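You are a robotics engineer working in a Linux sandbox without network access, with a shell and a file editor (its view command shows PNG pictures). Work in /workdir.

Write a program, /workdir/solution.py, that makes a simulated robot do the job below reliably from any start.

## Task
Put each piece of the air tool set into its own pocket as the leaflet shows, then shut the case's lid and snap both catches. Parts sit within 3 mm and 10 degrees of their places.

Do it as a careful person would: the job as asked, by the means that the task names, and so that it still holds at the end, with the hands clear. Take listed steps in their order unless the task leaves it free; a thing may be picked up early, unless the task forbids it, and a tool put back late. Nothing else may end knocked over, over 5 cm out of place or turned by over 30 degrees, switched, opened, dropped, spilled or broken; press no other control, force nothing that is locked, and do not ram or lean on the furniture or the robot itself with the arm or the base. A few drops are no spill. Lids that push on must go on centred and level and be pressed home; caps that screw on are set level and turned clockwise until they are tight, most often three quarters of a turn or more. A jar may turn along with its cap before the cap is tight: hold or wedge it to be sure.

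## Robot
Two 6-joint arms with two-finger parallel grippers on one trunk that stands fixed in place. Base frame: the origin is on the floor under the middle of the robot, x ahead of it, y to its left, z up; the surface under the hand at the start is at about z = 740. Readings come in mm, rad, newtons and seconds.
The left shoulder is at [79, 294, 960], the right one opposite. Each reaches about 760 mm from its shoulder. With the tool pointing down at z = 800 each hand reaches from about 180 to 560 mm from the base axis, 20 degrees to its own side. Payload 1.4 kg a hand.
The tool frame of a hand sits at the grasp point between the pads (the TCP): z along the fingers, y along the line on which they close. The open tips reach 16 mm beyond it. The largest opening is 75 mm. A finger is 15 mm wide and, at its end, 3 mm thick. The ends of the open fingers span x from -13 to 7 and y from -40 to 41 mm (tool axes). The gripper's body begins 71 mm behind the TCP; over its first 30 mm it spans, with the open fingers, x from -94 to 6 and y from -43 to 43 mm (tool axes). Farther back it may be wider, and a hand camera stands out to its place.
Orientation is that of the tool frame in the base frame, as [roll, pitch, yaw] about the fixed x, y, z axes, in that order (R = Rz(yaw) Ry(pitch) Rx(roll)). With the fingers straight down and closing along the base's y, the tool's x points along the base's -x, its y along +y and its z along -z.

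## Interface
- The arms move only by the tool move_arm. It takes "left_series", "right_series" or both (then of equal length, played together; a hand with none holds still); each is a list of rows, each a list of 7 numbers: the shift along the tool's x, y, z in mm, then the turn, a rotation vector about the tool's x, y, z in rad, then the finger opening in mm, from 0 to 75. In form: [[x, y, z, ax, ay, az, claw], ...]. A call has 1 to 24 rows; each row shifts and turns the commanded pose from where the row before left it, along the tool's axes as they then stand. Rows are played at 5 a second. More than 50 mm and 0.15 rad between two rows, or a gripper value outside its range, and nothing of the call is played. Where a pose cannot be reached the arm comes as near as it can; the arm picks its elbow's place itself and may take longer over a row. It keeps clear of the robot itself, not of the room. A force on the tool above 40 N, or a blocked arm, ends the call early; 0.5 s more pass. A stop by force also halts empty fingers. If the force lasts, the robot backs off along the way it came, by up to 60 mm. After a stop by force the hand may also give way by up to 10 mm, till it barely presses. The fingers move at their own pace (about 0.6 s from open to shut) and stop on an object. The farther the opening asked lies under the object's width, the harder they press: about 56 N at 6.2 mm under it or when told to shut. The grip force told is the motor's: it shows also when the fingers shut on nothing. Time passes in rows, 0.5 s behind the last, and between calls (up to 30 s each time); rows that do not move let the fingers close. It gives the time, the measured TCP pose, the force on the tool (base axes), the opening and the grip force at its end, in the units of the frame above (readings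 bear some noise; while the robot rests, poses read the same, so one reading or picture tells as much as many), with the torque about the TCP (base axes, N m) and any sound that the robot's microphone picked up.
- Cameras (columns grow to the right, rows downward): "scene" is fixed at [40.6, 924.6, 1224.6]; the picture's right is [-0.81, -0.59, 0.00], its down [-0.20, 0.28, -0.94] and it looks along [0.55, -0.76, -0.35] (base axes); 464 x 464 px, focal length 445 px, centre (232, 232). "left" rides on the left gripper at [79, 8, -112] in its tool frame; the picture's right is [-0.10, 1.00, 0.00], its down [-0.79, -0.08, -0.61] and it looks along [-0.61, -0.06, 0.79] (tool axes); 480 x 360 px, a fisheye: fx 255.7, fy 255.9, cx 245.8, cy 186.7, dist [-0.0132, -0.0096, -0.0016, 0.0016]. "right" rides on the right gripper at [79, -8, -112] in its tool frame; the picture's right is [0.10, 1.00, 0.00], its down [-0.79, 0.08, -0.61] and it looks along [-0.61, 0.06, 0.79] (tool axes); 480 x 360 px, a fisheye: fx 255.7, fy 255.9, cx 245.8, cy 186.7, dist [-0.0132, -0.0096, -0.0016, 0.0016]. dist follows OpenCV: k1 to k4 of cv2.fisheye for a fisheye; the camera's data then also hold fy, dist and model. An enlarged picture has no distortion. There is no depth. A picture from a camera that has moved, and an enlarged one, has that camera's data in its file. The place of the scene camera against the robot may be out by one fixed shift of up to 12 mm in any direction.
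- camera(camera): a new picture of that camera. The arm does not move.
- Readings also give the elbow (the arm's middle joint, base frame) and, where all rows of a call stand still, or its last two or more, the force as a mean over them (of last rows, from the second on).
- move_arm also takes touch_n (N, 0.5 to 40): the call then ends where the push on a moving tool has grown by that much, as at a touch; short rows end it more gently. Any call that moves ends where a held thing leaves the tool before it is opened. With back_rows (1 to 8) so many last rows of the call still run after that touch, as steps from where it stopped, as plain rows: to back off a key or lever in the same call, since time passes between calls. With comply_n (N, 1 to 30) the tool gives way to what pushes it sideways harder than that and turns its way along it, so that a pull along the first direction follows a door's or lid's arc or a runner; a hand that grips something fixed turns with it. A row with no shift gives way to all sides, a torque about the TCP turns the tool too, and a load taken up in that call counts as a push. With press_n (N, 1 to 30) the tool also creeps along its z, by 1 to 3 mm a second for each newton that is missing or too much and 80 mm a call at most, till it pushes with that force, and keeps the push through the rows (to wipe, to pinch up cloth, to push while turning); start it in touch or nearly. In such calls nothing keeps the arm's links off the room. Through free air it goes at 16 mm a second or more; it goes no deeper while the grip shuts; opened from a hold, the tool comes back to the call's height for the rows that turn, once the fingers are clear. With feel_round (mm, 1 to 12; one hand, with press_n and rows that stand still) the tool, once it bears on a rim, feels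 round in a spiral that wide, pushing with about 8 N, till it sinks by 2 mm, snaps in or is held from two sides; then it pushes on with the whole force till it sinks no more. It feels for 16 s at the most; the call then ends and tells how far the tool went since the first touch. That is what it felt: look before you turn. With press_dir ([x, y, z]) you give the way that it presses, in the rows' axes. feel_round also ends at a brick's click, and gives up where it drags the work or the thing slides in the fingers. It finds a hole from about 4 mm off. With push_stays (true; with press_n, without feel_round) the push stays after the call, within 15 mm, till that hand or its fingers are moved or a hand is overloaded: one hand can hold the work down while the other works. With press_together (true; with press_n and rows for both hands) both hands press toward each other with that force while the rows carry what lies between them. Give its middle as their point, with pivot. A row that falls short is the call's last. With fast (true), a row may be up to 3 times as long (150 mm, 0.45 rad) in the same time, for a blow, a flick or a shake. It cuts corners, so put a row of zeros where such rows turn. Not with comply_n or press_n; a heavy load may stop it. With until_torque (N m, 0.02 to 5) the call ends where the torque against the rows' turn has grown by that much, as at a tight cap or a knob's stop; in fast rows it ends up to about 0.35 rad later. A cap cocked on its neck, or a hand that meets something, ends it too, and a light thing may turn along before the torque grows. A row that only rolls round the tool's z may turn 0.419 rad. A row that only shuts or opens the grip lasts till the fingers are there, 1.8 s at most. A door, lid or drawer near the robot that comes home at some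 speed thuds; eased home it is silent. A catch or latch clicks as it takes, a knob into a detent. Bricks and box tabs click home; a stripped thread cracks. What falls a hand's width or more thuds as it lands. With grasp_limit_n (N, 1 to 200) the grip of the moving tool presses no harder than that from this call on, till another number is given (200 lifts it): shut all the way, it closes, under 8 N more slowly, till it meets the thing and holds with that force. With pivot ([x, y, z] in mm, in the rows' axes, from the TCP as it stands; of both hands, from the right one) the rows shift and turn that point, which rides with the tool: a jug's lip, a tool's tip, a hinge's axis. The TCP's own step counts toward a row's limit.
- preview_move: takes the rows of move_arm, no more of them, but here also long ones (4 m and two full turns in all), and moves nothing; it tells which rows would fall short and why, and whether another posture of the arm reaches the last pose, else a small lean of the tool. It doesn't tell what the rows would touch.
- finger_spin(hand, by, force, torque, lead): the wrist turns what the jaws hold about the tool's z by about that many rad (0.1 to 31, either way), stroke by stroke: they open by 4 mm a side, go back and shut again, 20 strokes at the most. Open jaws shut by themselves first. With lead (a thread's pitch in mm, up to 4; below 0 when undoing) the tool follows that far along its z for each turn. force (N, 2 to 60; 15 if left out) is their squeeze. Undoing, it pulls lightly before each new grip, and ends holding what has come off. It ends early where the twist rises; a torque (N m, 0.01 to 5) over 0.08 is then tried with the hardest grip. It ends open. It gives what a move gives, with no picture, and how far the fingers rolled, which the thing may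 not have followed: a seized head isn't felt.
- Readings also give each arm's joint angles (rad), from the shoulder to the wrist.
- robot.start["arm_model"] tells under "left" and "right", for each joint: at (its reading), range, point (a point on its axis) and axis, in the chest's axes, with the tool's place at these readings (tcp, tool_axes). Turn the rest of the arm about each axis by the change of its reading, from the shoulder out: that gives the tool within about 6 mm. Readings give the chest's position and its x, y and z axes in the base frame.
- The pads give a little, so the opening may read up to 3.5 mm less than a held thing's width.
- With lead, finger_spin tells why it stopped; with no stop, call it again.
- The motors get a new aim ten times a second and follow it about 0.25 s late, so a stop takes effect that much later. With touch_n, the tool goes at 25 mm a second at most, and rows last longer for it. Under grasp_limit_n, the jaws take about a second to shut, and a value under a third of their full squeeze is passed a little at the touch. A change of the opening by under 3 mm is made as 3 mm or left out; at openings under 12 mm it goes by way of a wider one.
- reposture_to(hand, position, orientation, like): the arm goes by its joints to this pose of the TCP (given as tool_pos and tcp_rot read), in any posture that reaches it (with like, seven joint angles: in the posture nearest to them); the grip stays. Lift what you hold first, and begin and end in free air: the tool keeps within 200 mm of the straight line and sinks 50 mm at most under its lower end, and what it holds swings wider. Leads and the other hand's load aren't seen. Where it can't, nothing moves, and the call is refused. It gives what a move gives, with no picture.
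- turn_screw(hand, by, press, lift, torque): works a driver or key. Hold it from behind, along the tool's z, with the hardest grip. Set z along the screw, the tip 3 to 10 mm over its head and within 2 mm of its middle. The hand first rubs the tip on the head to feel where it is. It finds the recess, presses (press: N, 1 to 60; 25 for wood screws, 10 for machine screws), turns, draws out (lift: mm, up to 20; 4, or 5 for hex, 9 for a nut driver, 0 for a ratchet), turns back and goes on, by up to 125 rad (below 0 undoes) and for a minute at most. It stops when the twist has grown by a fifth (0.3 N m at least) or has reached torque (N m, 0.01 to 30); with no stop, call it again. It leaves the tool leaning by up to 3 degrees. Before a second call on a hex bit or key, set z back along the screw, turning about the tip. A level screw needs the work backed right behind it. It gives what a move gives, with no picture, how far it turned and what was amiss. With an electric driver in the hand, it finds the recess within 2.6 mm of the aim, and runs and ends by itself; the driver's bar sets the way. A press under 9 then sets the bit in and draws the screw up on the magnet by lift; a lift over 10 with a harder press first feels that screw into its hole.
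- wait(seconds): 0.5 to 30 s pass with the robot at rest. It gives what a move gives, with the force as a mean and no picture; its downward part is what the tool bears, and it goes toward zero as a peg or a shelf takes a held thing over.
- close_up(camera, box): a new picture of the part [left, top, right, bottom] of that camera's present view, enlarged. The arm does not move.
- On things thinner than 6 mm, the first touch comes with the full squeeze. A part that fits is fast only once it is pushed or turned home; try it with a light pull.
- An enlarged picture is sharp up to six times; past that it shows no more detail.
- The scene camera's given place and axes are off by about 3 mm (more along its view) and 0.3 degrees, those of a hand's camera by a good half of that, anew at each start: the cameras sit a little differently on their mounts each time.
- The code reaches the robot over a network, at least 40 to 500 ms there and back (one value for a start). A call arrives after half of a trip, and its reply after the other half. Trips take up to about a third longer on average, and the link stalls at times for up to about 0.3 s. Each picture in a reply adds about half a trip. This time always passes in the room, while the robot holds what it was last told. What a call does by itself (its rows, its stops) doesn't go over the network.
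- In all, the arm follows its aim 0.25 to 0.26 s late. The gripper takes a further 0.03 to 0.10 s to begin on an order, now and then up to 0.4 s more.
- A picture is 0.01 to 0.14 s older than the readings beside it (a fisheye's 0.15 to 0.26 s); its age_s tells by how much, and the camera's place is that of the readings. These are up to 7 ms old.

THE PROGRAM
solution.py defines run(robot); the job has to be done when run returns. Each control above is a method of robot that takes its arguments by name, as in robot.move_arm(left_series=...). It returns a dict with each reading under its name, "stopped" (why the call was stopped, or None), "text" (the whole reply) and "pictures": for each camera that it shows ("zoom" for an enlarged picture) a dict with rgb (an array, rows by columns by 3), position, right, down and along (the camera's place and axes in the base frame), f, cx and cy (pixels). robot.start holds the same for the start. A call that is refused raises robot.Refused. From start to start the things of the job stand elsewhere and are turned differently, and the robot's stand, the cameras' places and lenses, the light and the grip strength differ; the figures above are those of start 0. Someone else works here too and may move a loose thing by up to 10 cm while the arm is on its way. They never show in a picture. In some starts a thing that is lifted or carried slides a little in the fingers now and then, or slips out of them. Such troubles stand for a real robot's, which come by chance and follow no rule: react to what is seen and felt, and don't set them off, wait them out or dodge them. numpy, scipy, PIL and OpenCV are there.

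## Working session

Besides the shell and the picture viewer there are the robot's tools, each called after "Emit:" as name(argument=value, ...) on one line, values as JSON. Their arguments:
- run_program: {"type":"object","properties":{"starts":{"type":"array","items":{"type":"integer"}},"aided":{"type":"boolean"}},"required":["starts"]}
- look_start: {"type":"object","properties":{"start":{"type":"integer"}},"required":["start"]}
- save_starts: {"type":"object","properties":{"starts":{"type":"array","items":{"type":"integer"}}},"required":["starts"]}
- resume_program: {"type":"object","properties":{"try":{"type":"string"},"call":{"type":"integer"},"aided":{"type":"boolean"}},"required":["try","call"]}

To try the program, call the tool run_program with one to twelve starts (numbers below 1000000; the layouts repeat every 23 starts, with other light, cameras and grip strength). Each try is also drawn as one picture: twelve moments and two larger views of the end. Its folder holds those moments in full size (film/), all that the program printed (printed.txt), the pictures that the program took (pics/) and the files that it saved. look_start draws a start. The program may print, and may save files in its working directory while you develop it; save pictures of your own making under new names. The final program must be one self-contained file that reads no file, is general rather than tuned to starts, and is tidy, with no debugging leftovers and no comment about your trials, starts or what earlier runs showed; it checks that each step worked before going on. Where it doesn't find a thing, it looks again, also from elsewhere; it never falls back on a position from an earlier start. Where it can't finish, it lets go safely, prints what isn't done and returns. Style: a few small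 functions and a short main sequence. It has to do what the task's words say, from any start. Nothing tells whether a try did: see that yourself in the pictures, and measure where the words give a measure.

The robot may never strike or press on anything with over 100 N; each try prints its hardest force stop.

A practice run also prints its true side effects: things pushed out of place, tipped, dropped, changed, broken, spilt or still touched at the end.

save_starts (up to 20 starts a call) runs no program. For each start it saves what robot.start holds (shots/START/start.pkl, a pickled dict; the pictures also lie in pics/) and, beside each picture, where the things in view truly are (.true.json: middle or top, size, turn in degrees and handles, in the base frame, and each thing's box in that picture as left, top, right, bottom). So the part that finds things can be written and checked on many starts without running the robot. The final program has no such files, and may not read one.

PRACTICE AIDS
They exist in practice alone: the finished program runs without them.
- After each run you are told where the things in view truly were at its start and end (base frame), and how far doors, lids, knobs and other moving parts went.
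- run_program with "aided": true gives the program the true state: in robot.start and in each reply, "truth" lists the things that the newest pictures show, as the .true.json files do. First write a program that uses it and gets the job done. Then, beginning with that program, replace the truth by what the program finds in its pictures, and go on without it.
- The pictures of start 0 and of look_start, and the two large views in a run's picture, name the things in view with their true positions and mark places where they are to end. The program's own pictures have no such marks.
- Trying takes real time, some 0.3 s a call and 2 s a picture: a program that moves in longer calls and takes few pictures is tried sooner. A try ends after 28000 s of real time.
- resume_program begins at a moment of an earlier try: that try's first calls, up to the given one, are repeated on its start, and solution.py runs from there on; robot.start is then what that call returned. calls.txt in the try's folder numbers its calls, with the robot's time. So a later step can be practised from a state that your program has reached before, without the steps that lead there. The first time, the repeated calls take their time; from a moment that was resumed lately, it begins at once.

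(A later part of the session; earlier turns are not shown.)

View /workdir/runs/061_start83/film.png

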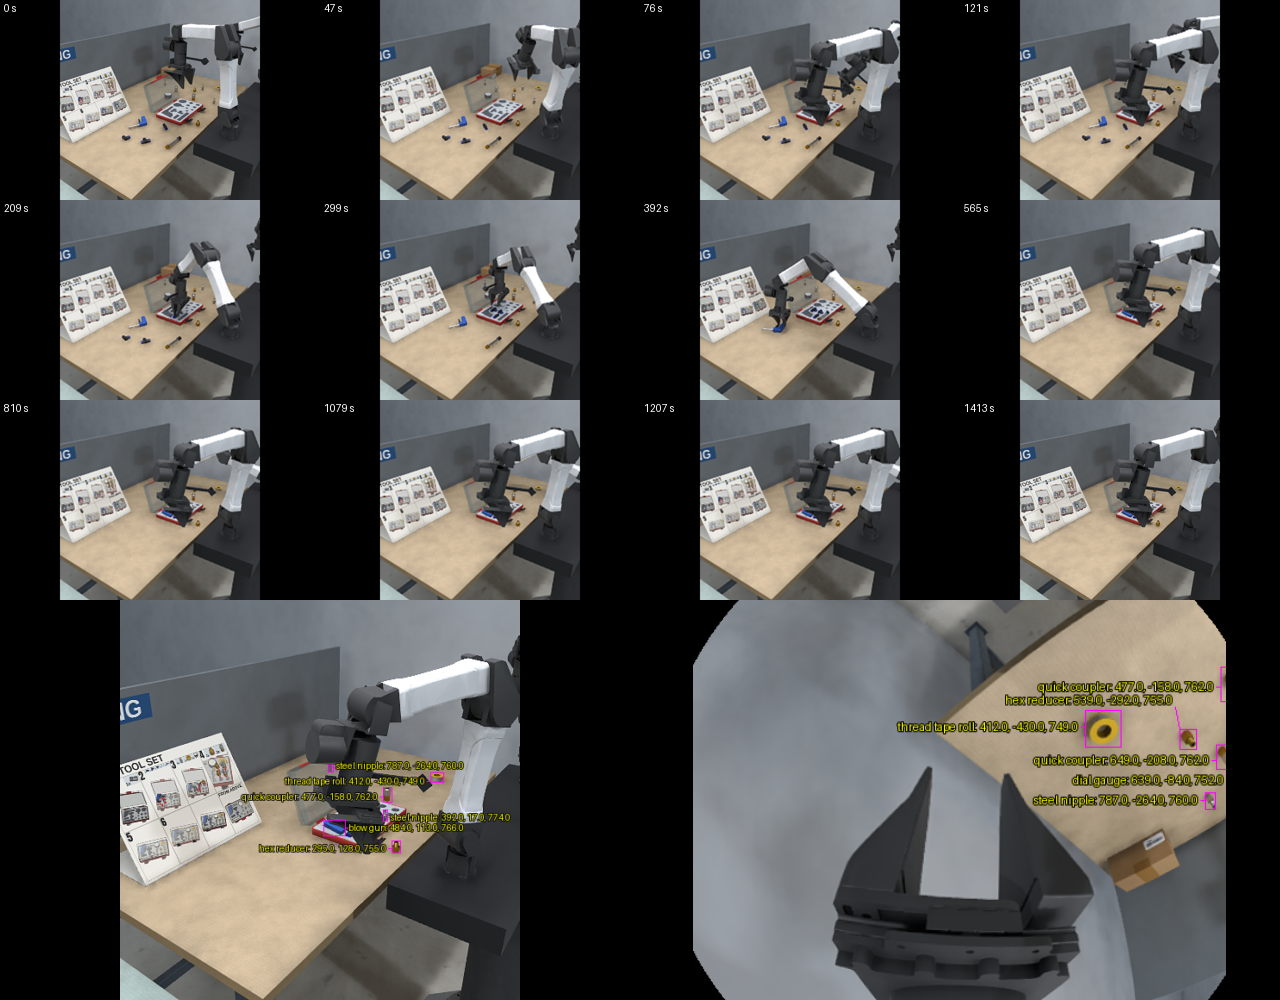

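```bash
cd /workdir && X="reply: None" W=190 ./n 061_start83 | sed -n '1,200p' | awk 'NR<8 || NR>45' | head -75; ls runs/061_start83 | head -40; cat dev/t_full.py; sed -n 1,200p dev/hook.py
```

```text
[71] SURVEY pic 41 () {} missing []
[74] again pic 42 straight connector (array([-1.2, 0.5, 0. ]), 0)
[74] PICK straight connector left [428.2 252.9 748.2] z0 -0.05 yaw -37 pitch 0 tilt 0 w 16.40 t 190.80
[80] load pic 44 met 0.99 n 1 gap 15.60 grip [ 0.4 -0.3 -0.5 -0. 0.2 -0.4]
[80] INSERT yaw -90 pitch 0 q [0.48, 0.71, 1.67, 0.76, 1.57, -1.09] z -5.20
[82] load pic 45 met 0.91 n 2 gap 15.60 grip [ 0.4 -0.3 -0.5 -0. 0.2 -0.4]
[82] case met 0.94 miss [-0.5 2.4 20.2 0.2 0.2 0. ] z 14.99 znom 15.59 mid [-30.2 100.6 23.2] TRUE [-27. 101. 24.] yaw 0 tilt 0 case [452.0, 
[167] again pic 76 blow gun (array([ 0.2, -0.6, 0. ]), 0)
[167] PICK blow gun left [559.7 359.4 751. ] z0 -0.04 yaw 106 pitch -15 tilt 0 w 21.90 t 385.30
[175] load pic 78 met 0.94 n 1 gap 22.30 grip [ 0.1 -0.1 3.4 0.3 0.3 0.3]
[175] INSERT yaw -13 pitch -15 q [0.33, 0.72, 1.63, 0.53, 1.6, 0.09] z -9.00
[177] load pic 79 met 0.75 n 2 gap 22.30 grip [ 0.1 -0.1 3.4 0.3 0.3 0.3]
[177] case met 0.98 miss [ 0.1 1. 21.6 -0.1 0.2 0.2] z 12.61 znom 16.13 mid [30.8 64.2 23.7] TRUE [34. 64. 23.] yaw 0 tilt 1 case [452.0, 50.
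[179] case met 0.98 miss [-2.3 0.4 0.6 0.2 0.5 -0.1] z -8.38 znom -4.85 mid [28.4 63.6 2.9] TRUE [32. 63. 2.] yaw 0 tilt 1 case [452.0, 50.
[183] SEATED pic 81 blow gun met 0.88 [-1.7 0.1 -0.2] mid [30.6 63.2 2. ] TRUE [32. 63. 2.] yaw 0 tilt 0 case [452.0, 50.
[186] again pic 82 steel nipple (array([3.1, 4.1, 0. ]), 0)
[186] PICK steel nipple right [ 341.9 -186.1 760.5] z0 -0.00 yaw 13 pitch -15 tilt 0 w 16.40 t 427.80
[192] load pic 84 met 0.89 n 1 gap 15.60 grip [-0.8 0.1 1.1 0.2 -0.2 0.8]
[192] INSERT yaw 61 pitch -15 q [0.7, 0.96, 1.2, 0.73, 1.48, -0.36] z -10.00
[194] load pic 85 met 0.92 n 2 gap 15.60 grip [-0.8 0.1 1.1 0.2 -0.2 0.8]
[194] case met 0.98 miss [-0.4 -1.3 25.1 0. 0.1 0. ] z 15.07 znom 16.35 mid [-23.7 -33.8 35.6] TRUE [-22. -35. 37.] yaw 240 tilt 1 case [452.0
[196] case met 0.94 miss [ 0.1 -0.5 8.8 -0. -0.1 -0.1] z -1.20 znom 0.07 mid [-24.1 -33. 19.3] TRUE [-22. -35. 20.] yaw 240 tilt 0 case [452.0
[198] load pic 87 met 0.92 n 2 gap 15.60 grip [-0.4 0.1 0.4 0.2 -0.2 0.8]
[198] case met 0.97 miss [-1.3 -0.3 23. 0.3 0.7 -0.1] z 13.02 znom 13.70 mid [-24.8 -33.9 33.5] TRUE [-23. -35. 34.] yaw 240 tilt 1 case [452.0
[200] case met 0.93 miss [ 1. -0.3 4.9 -0. -0.2 -0.1] z -5.09 znom -4.42 mid [-23.9 -32.1 15.4] TRUE [-22. -33. 15.] yaw 240 tilt 0 case [452.0
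[202] case met 0.93 miss [ 1.2 -0.2 -0.5 0. -0.1 -0.1] z -10.54 znom -9.87 mid [-23.8 -31.9 10. ] TRUE [-22. -33. 10.] yaw 240 tilt 0 case [452.0
[206] SEATED pic 90 steel nipple met 0.72 [ 0.1 -0.4 0.1] mid [-24.6 -32.8 10.5] TRUE [-22. -33. 10.] yaw 240 tilt 0 case [452.0
[208] again pic 91 steel nipple (array([-1., 1., 0.]), 1)
[208] PICK steel nipple right [ 509.1 -358.7 760.5] z0 -0.00 yaw 8 pitch -15 tilt 0 w 16.40 t 467.30
[215] load pic 93 met 0.88 n 1 gap 15.60 grip [-1.8 0.1 0.8 0.1 -0.3 0.4]
[215] INSERT yaw 61 pitch -15 q [0.75, 0.85, 1.41, 0.63, 1.49, -0.3] z -10.00
[217] load pic 94 met 0.94 n 2 gap 15.60 grip [-1.8 0.1 0.8 0.1 -0.3 0.4]
[217] case met 0.94 miss [-0.9 -2.7 27.5 -0.2 0.2 -0.3] z 17.47 znom 18.86 mid [-60.6 -34.9 38. ] TRUE [-59. -36. 38.] yaw 180 tilt 1 case [452.0
[219] case met 0.91 miss [-0.2 -1.1 9.3 -0.1 -0.2 0.2] z -0.69 znom 0.69 mid [-61.7 -33.6 19.8] TRUE [-60. -35. 20.] yaw 180 tilt 0 case [452.0
[221] load pic 96 met 0.92 n 2 gap 15.60 grip [-1.6 0.1 0.4 0.1 -0.3 0.4]
[221] case met 0.96 miss [-0.7 -0.5 25.3 0.3 0.2 0.2] z 15.27 znom 16.31 mid [-62.3 -33.7 35.8] TRUE [-60. -35. 36.] yaw 180 tilt 1 case [452.0
[223] case met 0.89 miss [ 0.2 0.7 4.7 -0.2 -0.2 -0.2] z -5.27 znom -4.23 mid [-63.1 -32.3 15.3] TRUE [-61. -33. 16.] yaw 180 tilt 0 case [452.0
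[225] case met 0.90 miss [ 0.9 0.6 0.8 -0.2 -0.4 -0.1] z -9.20 znom -8.17 mid [-62.7 -31.8 11.3] TRUE [-61. -33. 12.] yaw 180 tilt 0 case [452.0
[229] SEATED pic 99 steel nipple met 0.81 [ 0.1 0.4 -0.1] mid [-62.5 -32.8 10.5] TRUE [-60. -33. 10.] yaw 180 tilt 0 case [452.0
[232] again pic 100 steel nipple (array([8.9, 1.2, 0. ]), 2)
[234] again pic 101 steel nipple (array([ 5.8, -0.4, 0. ]), -2)
[236] again pic 102 steel nipple (array([6.9, 0.9, 0. ]), 2)
[238] again pic 103 steel nipple (array([6.3, 0. , 0. ]), 1)
[240] again pic 104 steel nipple (array([6.4, 0.5, 0. ]), 1)
[242] again pic 105 steel nipple (array([ 5.3, -0.4, 0. ]), -2)
[244] again pic 106 steel nipple (array([5.8, 0.9, 0. ]), -1)
[246] again pic 107 steel nipple (array([6.8, 0.3, 0. ]), -1)
[246] >> Setback: the steel nipple cannot be brought to its pocket.
[251] RELOCATE pic 109 right met 0.98 [457.4 47.8] 0.30 lid 108.00 [108.0]
[253] again pic 110 steel nipple (array([4.9, 0.5, 0. ]), 2)
[255] again pic 111 steel nipple (array([ 6.2, -0.2, 0. ]), -1)
[257] again pic 112 steel nipple (array([6.9, 0.3, 0. ]), -1)
[259] again pic 113 steel nipple (array([5.9, 1.6, 0. ]), 2)
[261] again pic 114 steel nipple (array([ 5.7, -0.2, 0. ]), 1)
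[263] again pic 115 steel nipple (array([ 5.8, -0.2, 0. ]), -3)
[265] again pic 116 steel nipple (array([5.6, 1.1, 0. ]), 2)
[267] again pic 117 steel nipple (array([5.8, 0. , 0. ]), 1)
[269] again pic 118 steel nipple (array([6.9, 0.5, 0. ]), 0)
[269] >> Setback: the steel nipple cannot be brought to its pocket.
[274] RELOCATE pic 120 right met 0.95 [459.1 49.7] 0.44 lid 108.00 [108.0]
[276] again pic 121 steel nipple (array([ 5.6, -0.2, 0. ]), 1)
[278] again pic 122 steel nipple (array([5.4, 0.3, 0. ]), -3)
[280] again pic 123 steel nipple (array([7.2, 0.2, 0. ]), -1)
[282] again pic 124 steel nipple (array([5.6, 1.1, 0. ]), 1)
[284] again pic 125 steel nipple (array([6.7, 0.2, 0. ]), 1)
[286] again pic 126 steel nipple (array([10.4, 0.2, 0. ]), -2)
[288] again pic 127 steel nipple (array([6.8, 1. , 0. ]), 2)
[290] again pic 128 steel nipple (array([ 6.3, -0.6, 0. ]), -2)
[290] >> Setback: the steel nipple cannot be brought to its pocket.
[295] RELOCATE pic 130 right met 0.99 [456.6 47.5] 0.39 lid 108.00 [108.0]
[297] again pic 131 steel nipple (array([4.6, 1.1, 0. ]), 2)
[299] again pic 132 steel nipple (array([ 7.4, -0.2, 0. ]), -2)
[301] again pic 133 steel nipple (array([5.5, 1. , 0. ]), 1)
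[303] again pic 134 steel nipple (array([6.5, 0.4, 0. ]), 1)
[305] again pic 135 steel nipple (array([ 9.4, -0.2, 0. ]), -2)
calls.txt
ck_111.pkl
ck_133.pkl
ck_151.pkl
ck_164.pkl
ck_183.pkl
ck_206.pkl
ck_229.pkl
ck_232.pkl
ck_234.pkl
ck_236.pkl
ck_238.pkl
ck_240.pkl
ck_242.pkl
ck_244.pkl
ck_246.pkl
ck_251.pkl
ck_253.pkl
ck_255.pkl
ck_257.pkl
ck_259.pkl
ck_261.pkl
ck_263.pkl
ck_265.pkl
ck_267.pkl
ck_269.pkl
ck_274.pkl
ck_276.pkl
ck_278.pkl
ck_280.pkl
ck_282.pkl
ck_284.pkl
ck_286.pkl
ck_288.pkl
ck_290.pkl
ck_295.pkl
ck_297.pkl
ck_299.pkl
ck_301.pkl
ck_303.pkl
from hook import *
run=wrap(main.run)
"""dev-only logging round main"""
import sys,pickle,time,traceback; sys.path.insert(0,'/workdir/dev')
import numpy as np, main
from numpy.linalg import inv,norm
np.set_printoptions(precision=1,suppress=True,linewidth=200)
LOG=[]; F=None; STATE={}
def say(*a,show=False):
    global F
    if F is None: F=open('notes.txt','w')
    s=' '.join(f'{v:.2f}' if isinstance(v,(float,np.floating)) else str(v) for v in a)
    F.write(f"[{STATE.get('n',0)}] {s}\n"); F.flush()
    if show: print(s)
class Spy:
    def __init__(s,robot): s._r=robot; s.start=robot.start; s.Refused=robot.Refused; STATE.update(n=0,pic=0,last=robot.start); LOG.append(dict(kind='start',start=robot.start))
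    def __getattr__(s,name):
        f=getattr(s._r,name)
        def g(**kw):
            if STATE['n']>STATE.get('maxn',1100) or time.process_time()>1100: raise KeyboardInterrupt('BUDGET')
            r=f(**kw); STATE['n']+=1
            if r.get('pictures'): STATE['pic']+=1
            if name=='reposture_to': say('REPOSTURE',kw['position'],r[kw['hand']+'_tool_pos'],r['stopped'])
            if name=='move_arm':
                STATE['last']=r
                LOG.append(dict(kind='move',n=STATE['n'],kw=kw,r={k:v for k,v in r.items() if k!='pictures'}))
                extra=[l for l in r['text'].split('\n') if not l.startswith(('time','left_','right_','chest','left joints','right joints'))]
                if extra or r['stopped']: say('   reply:',r['stopped'],extra)
            if r.get('truth'): STATE['truth']=r['truth']
            return r
        return g
_look=main.Arm.look
def look(self,*a,**k):
    v=_look(self,*a,**k); v.pic=STATE['pic']
    LOG.append(dict(kind='look',n=STATE['n'],pic=v.pic,side=self.side,camera=v.camera,tool=self.tool,gap=self.gap,motors=self.motors,command=self.command,play=self.play,errors=self.errors,
        picture={k:x for k,x in v.picture.items() if k!='rgb'},truth=STATE.get('truth'),tag=STATE.get('tag') or sys._getframe(1).f_code.co_name,load=(self.load.kind.name,self.grip) if self.load else None))
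    return v
main.Arm.look=look
def scene(robot,box=None):
    r=robot.camera(camera='scene') if box is None else robot.close_up(camera='scene',box=box)
    return r['pictures']['scene' if box is None else 'zoom']
def scene_at(robot,point,radius):
    if 'scene' not in STATE: STATE['scene']=robot.start.get('pictures',{}).get('scene') or scene(robot)
    p=STATE['scene']; v=main.View(p,main.camera_pose(p)); c=v.project(np.array(point,float)); h=max(20,p['f']*radius/np.linalg.norm(point-v.eye))
    c=np.clip(c,h,464-h); return scene(robot,[int(x) for x in np.r_[c-h,c+h]])
def wrap(fn):
    def run(robot):
        t=time.time()
        try: fn(Spy(robot))
        except BaseException: s=traceback.format_exc(); say(s); print(s.strip().split("\n")[-1][:200])
        finally:
            pickle.dump(LOG,open('log.pkl','wb')); say('real',time.time()-t,'cpu',time.process_time(),'calls',STATE['n'],'pics',STATE['pic'],show=True)
    return run

import copy,os,glob
def checkpoint(site,name):
    robots=[a.robot for a in site.arms]
    for a in site.arms: a.robot=None
    pickle.dump((site,STATE['n']),open(f'ck_{name}.pkl','wb'))
    for a,r in zip(site.arms,robots): a.robot=r
    say('checkpoint',name,STATE['n'])
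def restore(robot,run,name):
    site,n=pickle.load(open(sorted(glob.glob(f'/workdir/runs/{run}*/ck_{name}.pkl'),key=len)[0],'rb')); STATE['n']=n
    site.handled=getattr(site,'handled',[]); STATE['maxn']=n+500
    for a in site.arms: a.robot=robot; a.sinks=getattr(a,'sinks',1.0)
    if site.home is None: site.home=site.case
    for p in site.loose+site.packed+site.handled+[a.load for a in site.arms if a.load]: p.kind=next(k for k in main.KINDS if k.name==p.kind.name)
    for a in site.arms:
        if a.load: a.grasp.kind=next(k for k in main.KINDS if k.name==a.grasp.kind.name)
    return site

def trace(name,fmt,before=None):
    if not hasattr(main,name): return
    f=getattr(main,name)
    def g(*a,**k):
        if before: before(*a,**k)
        r=f(*a,**k)
        if fmt: fmt(r,*a,**k)
        return r
    setattr(main,name,g)
deg=np.degrees
def tw(T): t=main.twist(T); return np.r_[t[:3],deg(t[3:])]
def truth(name,near=None):
    ts=[t for t in STATE.get('truth') or [] if name in t['name']]
    return min(ts,key=lambda t:0 if near is None else norm(np.array(t['centre'])-near)) if ts else None
def true_in_case(part):
    c=truth('air tool case') or STATE.get('truecase'); STATE['truecase']=c; t=truth(part.kind.name,part.middle)
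    if not(c and t): return ''
    return f"TRUE {np.array(t['centre'])-c['centre']-[0,0,12]} yaw {t['yaw']+90:.0f} tilt {t['tilt']} case {c['centre'][:2]} {c['yaw']}"
_fit=main.fit
def fit(view,shape,guess,*a,**k):
    T,m=_fit(view,shape,guess,*a,**k); name=next((x.name for x in main.KINDS if x.shape is shape),'case' if shape is None else 'other')
    LOG.append(dict(kind='fit',n=STATE['n'],pic=STATE['pic'],name=name,T=T,guess=guess,met=m,caller=sys._getframe(1).f_code.co_name)); STATE['met']=float(m); STATE['fits']=STATE.get('fits',[])+[m]; return T,m
main.fit=fit
def _b(arm,*a,**k):
    STATE['fits']=[]
    if k.get('fresh'): STATE['nom']=arm.grip
trace('see_load',lambda r,arm,*a,**k: say('  load pic',STATE['pic'],'met',float(max(STATE['fits'])),'n',len(STATE['fits']),'gap',arm.gap,'grip',tw(arm.grip@STATE.get('hold',np.eye(4)))),_b)
def _sp(r,site,view):
    arm=next((a for a in site.arms if a.load),None)
    if not arm or 'place' not in STATE: return
    place=STATE['place']; P=inv(r)@arm.tool@arm.grip; m=tw(inv(place)@P)
    say('    case met',STATE['met'],'miss',m,'z',P[2,3],'znom',(inv(r)@arm.tool@STATE['nom'])[2,3],'mid',main.apply(P,arm.load.kind.shape.middle),true_in_case(arm.load)[:48])
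trace('case_in',_sp)
def _ins(site,arm,place): STATE['place']=inv(site.case)@place; T=place@inv(arm.grip); say(' INSERT yaw',round(main.heading(T@main.turned(main.Z,180))),'pitch',round(main.tilt(T))-180,'q',arm.inverse(T).round(2).tolist(),'z',STATE['place'][2,3])
trace('insert',None,_ins)
trace('set_down',None,lambda site,grasp,place: say(' SET DOWN',place[:2,3],main.heading(place),'tilt',round(main.tilt(place))))
def _pick(site,part,grasp):
    STATE['hold']=grasp.hold; T=part.pose@grasp.hold
    say('PICK',part.kind.name,grasp.arm.side,part.middle,'z0',part.pose[2,3]-740,'yaw',round(main.heading(T@main.turned(main.Z,180))),'pitch',round(np.degrees(np.arctan2(T[2,0],-T[2,2]))),'tilt',round(main.tilt(part.pose)),'w',grasp.width,'t',STATE['last'].get('time'))
trace('pick',None,_pick)
trace('look_again',lambda r,site,arm,part: say('  again pic',STATE['pic'],part.kind.name,r and (part.middle-STATE['was'][0],round(main.heading(part.pose)-STATE['was'][1]))),lambda site,arm,part: STATE.update(was=(part.middle,main.heading(part.pose))))

def _seat(r,site,arm,part):
    f=LOG[-1]; say('  SEATED' if part in site.packed else '  NOT SEATED','pic',STATE['pic'],part.kind.name,'met',float(f['met']),tw(inv(f['guess'])@f['T'])[[0,1,5]],'mid',main.apply(part.seat,part.kind.shape.middle),true_in_case(part)[:48])
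trace('confirm',_seat)
trace('survey',lambda r,site,*a,**k: say('SURVEY pic',STATE['pic'],a,k,'missing',[(x.name,n-sum(p.kind is x for p in site.loose)) for x,n in site.counts().items() if n>sum(p.kind is x for p in site.loose)]))
trace('relocate_case',lambda r,site,arm: say('RELOCATE pic',STATE['pic'],arm.side,'met',STATE['met'],site.case[:2,3],main.heading(site.case),'lid',site.lid,[t['now'] for t in STATE.get('truth') or [] if 'lid' in t['name']]))
trace('swing_lid',None,lambda site,a,*_: say('SWING',site.holder.side,site.lid,a,'gap',site.holder.gap))
trace('draw_case',lambda r,site,way: say('DRAWN',site.drawn,'of',way,site.case[:2,3],'true',(truth('air tool case') or {}).get('centre')))
trace('snap',lambda r,*a: say('SNAPPED'))
trace('judge',lambda r,site,views,kind,spot: say('JUDGE pic',STATE['pic'],kind.name,spot,r,STATE.pop('F',''),'loose',[(p.middle,round(main.tilt(p.pose))) for p in site.loose if p.kind is kind and not p.stands],'TRUE',(truth(kind.name,spot) or {}).get('centre'),(truth(kind.name,spot) or {}).get('tilt')))
trace('fallen_poses',lambda r,*a: STATE.update(F=[(round(float(m),2),round(main.tilt(T))) for m,T in r[:3]]))
trace('suspects',lambda r,site,view,kind,centre,reach: say('SUSPECTS pic',STATE['pic'],kind.name,centre,STATE.pop('F',''),r))
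def _ck(name):
    def f(site,*a,**k):
        STATE['site']=site; checkpoint(site,str(STATE['n']))
    return f
trace('advance',None,_ck('a')); trace('recover',None,_ck('r')); trace('shut_lid',None,_ck('s')); trace('review',None,_ck('v'))
main.print=lambda *a: say('>>',*a,show=True)
trace('sight_tab',lambda r,site,arm: say('TAB pic',STATE['pic'],arm.side,r,'met',float(max(STATE['fits']))),lambda *a: STATE.update(fits=[]))
```

```bash
cd /workdir && cat src/f_find.py src/i_lid.py
```

```text
# ---------------------------------------------------------------- finding the parts

def look_at_table(site, arm, point, radius):
    view = arm.look(np.asarray(point, float), radius)
    view.screens.append((TRAY, site.case))
    return view


def look_at_part(site, arm, part, border):
    radius = part.kind.radius + border
    return look_at_table(site, arm, part.middle, radius) if part.stands else arm.look(part.middle, radius)


def note_parts(site, parts):
    """Enter newly seen parts in place of the older entries that they supersede."""
    older = [old for old in site.loose if not any(overlap(old, new) for new in parts)]
    for kind, count in site.counts().items():
        seen = [part for part in parts if part.kind is kind]
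        others = sorted((part for part in older if part.kind is kind),
                        key=lambda old: -min([norm(old.middle - new.middle) for new in seen], default=0))
        older = [part for part in older if part not in others[max(count - len(seen), 0):]]
    site.loose = older + parts
    site.standing += [part.middle[:2] for part in parts]


def take_in(site, looks):
    """Note the parts in looks, also those that only show through the open lid."""
    parts, behind = recognise(looks, site.counts()), apply(site.case, (190, 0, -14))
    veiled = [(view.unveiled(), behind, 150) for view, centre, reach in looks if norm(centre - behind) < reach + 150]
    note_parts(site, recognise(veiled, site.counts(), parts))


def table_looks(site, arm, aside):
    """Pictures of an arm's side of the table; aside shifts the places looked from."""
    for x, pitch, range_ in ((300, 0, 390), (505, -15, 400), (710, -30, 430)):
        middle = np.array([x, (330 + aside) * arm.sign, TABLE])
        for y in (110, 330, 550) if face(site, arm, middle, -azimuth(arm, middle) * arm.sign, pitch, range_) else ():
            centre = np.array([x, y * arm.sign, TABLE + 10])
            yield look_at_table(site, arm, centre, 160), centre, 165


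def survey(site, aside=0):
    take_in(site, [look for arm in site.arms for look in table_looks(site, arm, aside)])


def look_behind(site, arm):
    """Note the parts behind the case, while the lid is down."""
    looks = []
    for y in (90, -90):
        centre = apply(site.case, (200, y, -14))
        if face(site, arm, centre, 0, -25, 300):
            looks.append((look_at_table(site, arm, centre, 130), centre, 135))
            looks[-1][0].screens.append((LID, site.case @ lid_frame(site.lid)))
    note_parts(site, recognise(looks, site.counts()))


def look_again(site, arm, part):
    """A close look at a loose part and its neighbours. Gives whether it still lies about where it did."""
    kind, radius = part.kind, part.kind.radius + 45
    view = look_at_part(site, arm, part, 45)
    T, met = track(view, part)
    seen = recognise([(view, part.middle, radius)], site.counts()) if part.stands else []
    there = [other for other in seen if overlap(other, part)]
    if there and there[0].kind is kind:
        turn = heading(inv(there[0].pose) @ part.pose)
        anew = there[0].pose @ turned(Z, round(turn / kind.period) * kind.period if kind.period else turn)
        T = max((T, met), track(view, Part(kind, anew)), key=lambda entry: entry[1])[0]
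    elif there or met < (0.6 if part.stands else 0.4):
        site.loose.remove(part)
        if part.stands:
            take_in(site, [(look_at_table(site, arm, part.middle, 170), part.middle, 170)])
        return False
    part.pose = raised(T, part.middle[2] - apply(T, kind.shape.middle)[2])
    note_parts(site, [part] + [other for other in seen if other not in there])
    return True


# ---------------------------------------------------------------- finding a part that has fallen or sits badly

def sight_case(site, view):
    """The case's pose as the arm that took the picture has to aim at it, or None where it does not show there."""
    filled = [part for part in {*site.packed, *site.handled} if part.seat is not None]
    view = View(view.picture, view.camera, view.screens + [(part.kind.shape, site.case @ part.seat) for part in filled])
    for shift in (0 * X, 4 * X, -4 * X, 4 * Y, -4 * Y):
        case, met = fit(view, None, site.case @ pose(shift), (5, 5, 5, 1, 1, 1), (5, 3, 2, 1, 0.7, 0.5))
        if met > 0.4 and distance(case, site.case) < 12 and tilt(case) < 2:
            return case
    return None


def case_in(site, view):
    case = sight_case(site, view)
    if case is None:
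        raise Trouble('the case is not where it was')
    return case


def look_among(site, arm, point, radius):
    """A picture with the known parts blanked out. On the case, the foam's pattern corrects the camera's pose."""
    view = arm.look(point, radius)
    case = sight_case(site, view) if site.floor(point) > TABLE else None
    camera = view.camera if case is None else site.case @ inv(case) @ view.camera
    known = [(part.kind.shape, part.pose) for part in site.loose + site.packed]
    return View(view.picture, camera, view.screens + known)


def laid_down(kind, T, slant):
    """A part that rests on the table, squared up where no more than slant degrees are missing."""
    excess = tilt(T) - Part(kind, T).lean
    T = swivelled(kind.shape, T, unit(np.cross(T[:3, 2], Z)), excess if abs(excess) < slant else 0)
    return Part(kind, raised(T, TABLE - apply(T, kind.shape.points)[:, 2].min()))


def judge(site, views, kind, spot):
    """Note the part of a kind that views show near a spot, in its pocket or anyhow. Gives whether there is one."""
    for seat in site.free_seats(kind):
        part = Part(kind, site.case @ seat, seat)
        if norm(part.middle - spot) < 30 and np.mean([shows_seated(view, part, site.case) for view in views]) > 0.63:
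            site.packed.append(part)
            return True
    spots = [(point, site.floor(point)) for point in (spot, *prism(circle(24, sides=5), 0, 0)[::2] + spot)]
    for merit, T in fallen_poses(views, site.case, kind, spots, 8):
        part = Part(kind, T)
        if site.floor(part.middle) == TABLE and apply(T, kind.shape.points)[:, 2].min() < TABLE + 9:
            part = laid_down(kind, T, 14)
        if merit > 0.92 and not any(norm(part.middle - other.middle) < 12 for other in site.loose + site.packed):
            site.loose.append(part)
            return True
    return False


def inspect(site, kind, spot):
    """Look from three sides for a part near a spot. Gives whether it is there."""
    arm = site.nearest_arm(spot)
    views = [look_among(site, arm, spot, kind.radius + 55)
             for turn, pitch in ((45, -30), (0, -5), (-45, -30)) if face(site, arm, spot, turn, pitch, 230)]
    return bool(views) and judge(site, views, kind, spot)


def suspects(site, view, kind, centre, reach):
    """The points of a square where a part may lie in any posture: the likeliest on the table and on the case."""
    table, step = View(view.picture, view.camera, view.screens + [(TRAY, site.case)]), 0.7 * kind.radius + 8
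    foam = apply(site.case, block(np.arange(step / 2 - 85, 90, step), np.arange(step / 2 - 142, 142, step), [5]))
    on_table = [(spot, TABLE) for _, spot in likely_spots(table, np.array([*centre[:2], TABLE + 10]), reach, [kind])]
    on_foam = [(spot, site.case[2, 3] - 2) for spot in foam if max(abs(spot - centre)) < reach]
    found = []
    for spots, least in ((on_table, 0.72), (on_foam, 0.88)):
        limit = len(found) + 3
        for merit, T in fallen_poses([view], site.case, kind, spots, 2):
            middle = apply(T, kind.shape.middle)
            if merit > least and len(found) < limit and all(norm(middle - point) > 25 for _, point in found):
                found.append((merit - least, middle))
    return [point for _, point in sorted(found, key=merit_of, reverse=True)]


def hunt(site, kind, centres):
    """Look round each of the centres for a part in any posture. Gives whether it was found."""
    for centre in centres:
        arm = site.nearest_arm(centre)
        if face(site, arm, centre, 0, -5, 300):
            view = look_among(site, arm, centre, 140)
            if any(inspect(site, kind, spot) for spot in suspects(site, view, kind, centre, 130)):
                return True
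    return False


def confirm(site, arm, part):
    """Check from where the hand is that a packed part sits in its pocket; if in doubt, it counts as missing."""
    site.packed.remove(part)
    site.handled.append(part)
    if shows_seated(look_among(site, arm, part.middle, part.kind.radius + 50), part, site.case) > 0.6:
        site.packed.append(part)
        site.stalls = 0


def review(site):
    """Check every packed part once more."""
    for arm in site.arms:
        if face(site, arm, apply(site.case, (0, 70 * arm.sign, 0)), 0, -20, 240):
            for part in [part for part in site.packed if part.seat[1, 3] * arm.sign > 0]:
                confirm(site, arm, part)

# ---------------------------------------------------------------- the lid and its catches

TAB_PINCH = 12      # newtons, light enough for the tab to pivot
AJAR = 8            # degrees


def lid_strain(site, arm):
    """How awkward it is for an arm to swing the lid by its tab; infinite where it cannot."""
    room = min(arm.room(arm.inverse(site.tab_pose(angle))) for angle in np.linspace(0, LID_OPEN, 10))
    return 1 / room if room > 0.02 else np.inf


def lid_arms(site):
    return sorted(site.arms, key=lambda arm: lid_strain(site, arm))


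def sight_tab(site, arm):
    """How far the tab shows from where the arm expects it."""
    lid = site.case @ lid_frame(site.lid)
    view = arm.look(apply(lid, TAB), 45)
    seen, met = max((fit(view, TAB_AND_RIM, lid @ pose(shift), (2, 2, 1, 0.5, 0.5, 1.5), (4, *SPANS))
                     for shift in block((-5, 0, 5), (-4, 4), (-2, 3))), key=lambda entry: entry[1])
    return np.clip(apply(seen, TAB) - apply(lid, TAB), -8, 8) * (met > 0.75)


def take_lid(site, arm):
    arm.opening, site.tab_miss = 75, 0
    relocate_case(site, arm)
    T, over_rim = site.tab_pose(site.lid), X * (-4 if site.lid else 0)
    travel(site, arm, T @ pose(over_rim - Z * 35))
    for deeper in (0, 5):
        site.tab_miss = sight_tab(site, arm)
        aim = pose(site.tab_miss) @ T @ pose(Z * deeper)
        arm.follow([arm.inverse(aim @ pose(over_rim - Z * back)) for back in (24, 12, 0)], 6, still=1)
        for _ in range(3):
            if distance(arm.tool, aim) > 2.5:
                arm.nudge(0.8 * (aim - arm.tool)[:3, 3])
        arm.jaws(0, grasp_limit_n=TAB_PINCH)
        if abs(arm.gap - TAB_WIDTH) < 4:
            site.holder = arm
            return
        arm.jaws(75)
        arm.line(T @ pose(over_rim - Z * 35), 8, still=1)
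    raise Trouble('the jaws missed the tab of the lid')


def check_tab(arm):
    if arm.gap < TAB_WIDTH - 6:
        raise Trouble('the tab of the lid slipped out of the jaws')


def swing_lid(site, angle):
    """Swing the held lid to an angle; the last of its way down is slow."""
    if angle < AJAR < site.lid:
        swing_lid(site, AJAR)
    arm, angles = site.holder, np.linspace(site.lid, angle, 15)
    park(site, site.other(arm))
    stopped = arm.follow([arm.inverse(site.tab_pose(a)) for a in angles[1:]], 1.5 if angle < AJAR else 12, still=1)
    reached = min(angles, key=lambda a: distance(site.tab_pose(a), arm.tool))
    short = stopped and abs(reached - angle) > 5
    site.lid = max(reached if short else angle, 0)
    check(short and stopped)
    check_tab(arm)


def in_the_way(site, way):
    """The loose parts that the case would meet in being drawn that far."""
    passed = [blend(site.case, site.supposing(way).case, step / 8) for step in range(1, 9) if way != site.drawn]
    return [part for part in site.loose
            if any(TRAY.apart(apply(inv(case) @ part.pose, part.kind.skin)) < 3 for case in passed)]


def can_draw(site, arm, way):
    """Whether an arm can still work the lid with the case drawn that far, and nothing lies in the way."""
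    trial = site.supposing(way)
    return way == site.drawn or (
        trial.case[0, 3] > 400 and lid_strain(trial, arm) < np.inf and not in_the_way(site, way))


def haul(arm, goal):
    """Drag what the jaws hold toward a pose, with the jaws kept level and as far as the arm can go; then ease off."""
    for _ in range(20):
        lag, twisted = apply(goal, PINCH) - apply(arm.tool, PINCH), twist(inv(arm.tool) @ goal)[3:] * (1, 0, 1)
        if norm(lag[:2]) < 6 or arm.nudge(np.clip(0.7 * lag, -10, 10), 0.7 * twisted):
            break
    arm.run(list(np.linspace(arm.command, arm.motors, 12)), still=1)


def draw_case(site, way):
    """Slide the case by the tab of its lid till it is drawn that far; 0 puts it back in its place."""
    arm, trial = site.holder, replace(site.supposing(way), steep=True)
    if way == site.drawn or not can_draw(site, arm, way):
        return
    swing_lid(site, AJAR)       # the soft arm dips as it pushes, and must not bear down on the case
    arm.jaws(0, grasp_limit_n=40)
    site.drawn, site.steep, goal = max(way, site.drawn), True, trial.tab_pose(AJAR)
    if way:
        arm.line(goal, 4, still=2)
    haul(arm, goal)
    check_tab(arm)
    site.drawn = way
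    site.move_case(pose((apply(arm.tool, PINCH) - apply(goal, PINCH)) * (1, 1, 0)) @ trial.case)
    check(arm.line(site.tab_pose(AJAR), 6, grasp_limit_n=TAB_PINCH))


def leave_lid(site):
    arm, site.holder, site.steep = site.holder, None, bool(site.drawn)
    arm.jaws(75)
    if site.lid > 45:       # the fingers must not catch on the rim
        arm.follow([arm.inverse(arm.tool @ pose(shift)) for shift in ((-9, 0, 0), (-14, 0, -35))], 6)
    else:
        arm.line(pose((-10, 0, 45)) @ arm.tool, 8)


def open_lid(site):
    arm = site.holder
    draw_case(site, 0)
    swing_lid(site, LID_OPEN)
    leave_lid(site)
    relocate_case(site, arm)
    if site.lid < LID_OPEN:
        raise Trouble('the lid did not stay open')


def shut_lid(site):
    if site.lid:
        take_lid(site, lid_arms(site)[0])
        draw_case(site, 0)
        swing_lid(site, -2.5)
        leave_lid(site)


def snap(site, arm, catch):
    """Push a catch's lever up and home with the flat of the shut fingers."""
    shut_lid(site)
    relocate_case(site, arm)
    if site.lid:
        raise Trouble('the lid is not shut')
    fingers = turned(Y, -np.interp(site.case[0, 3], (410, 460), (28, 38))) @ hand((0, 0, 0), -90 * arm.sign)
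    at = lambda x, z: site.case @ catch @ pose((x, 0, z)) @ fingers @ pose((1, 0, -16))
    arm.jaws(0)
    travel(site, arm, at(-45, 40))
    arm.lower(at(-45, 7))
    arm.follow([arm.inverse(at(x, z)) for x, z in ((-28, 8), (-17, 14), (-4, 21))], 4, still=2)
    for _ in range(4):
        if not arm.clicked:
            arm.nudge(4 * site.case[:3, 0])
    snapped = arm.clicked
    arm.line(at(-30, 55), 8)
    arm.opening = 75
    if not snapped:
        raise Trouble('a catch did not click')
```

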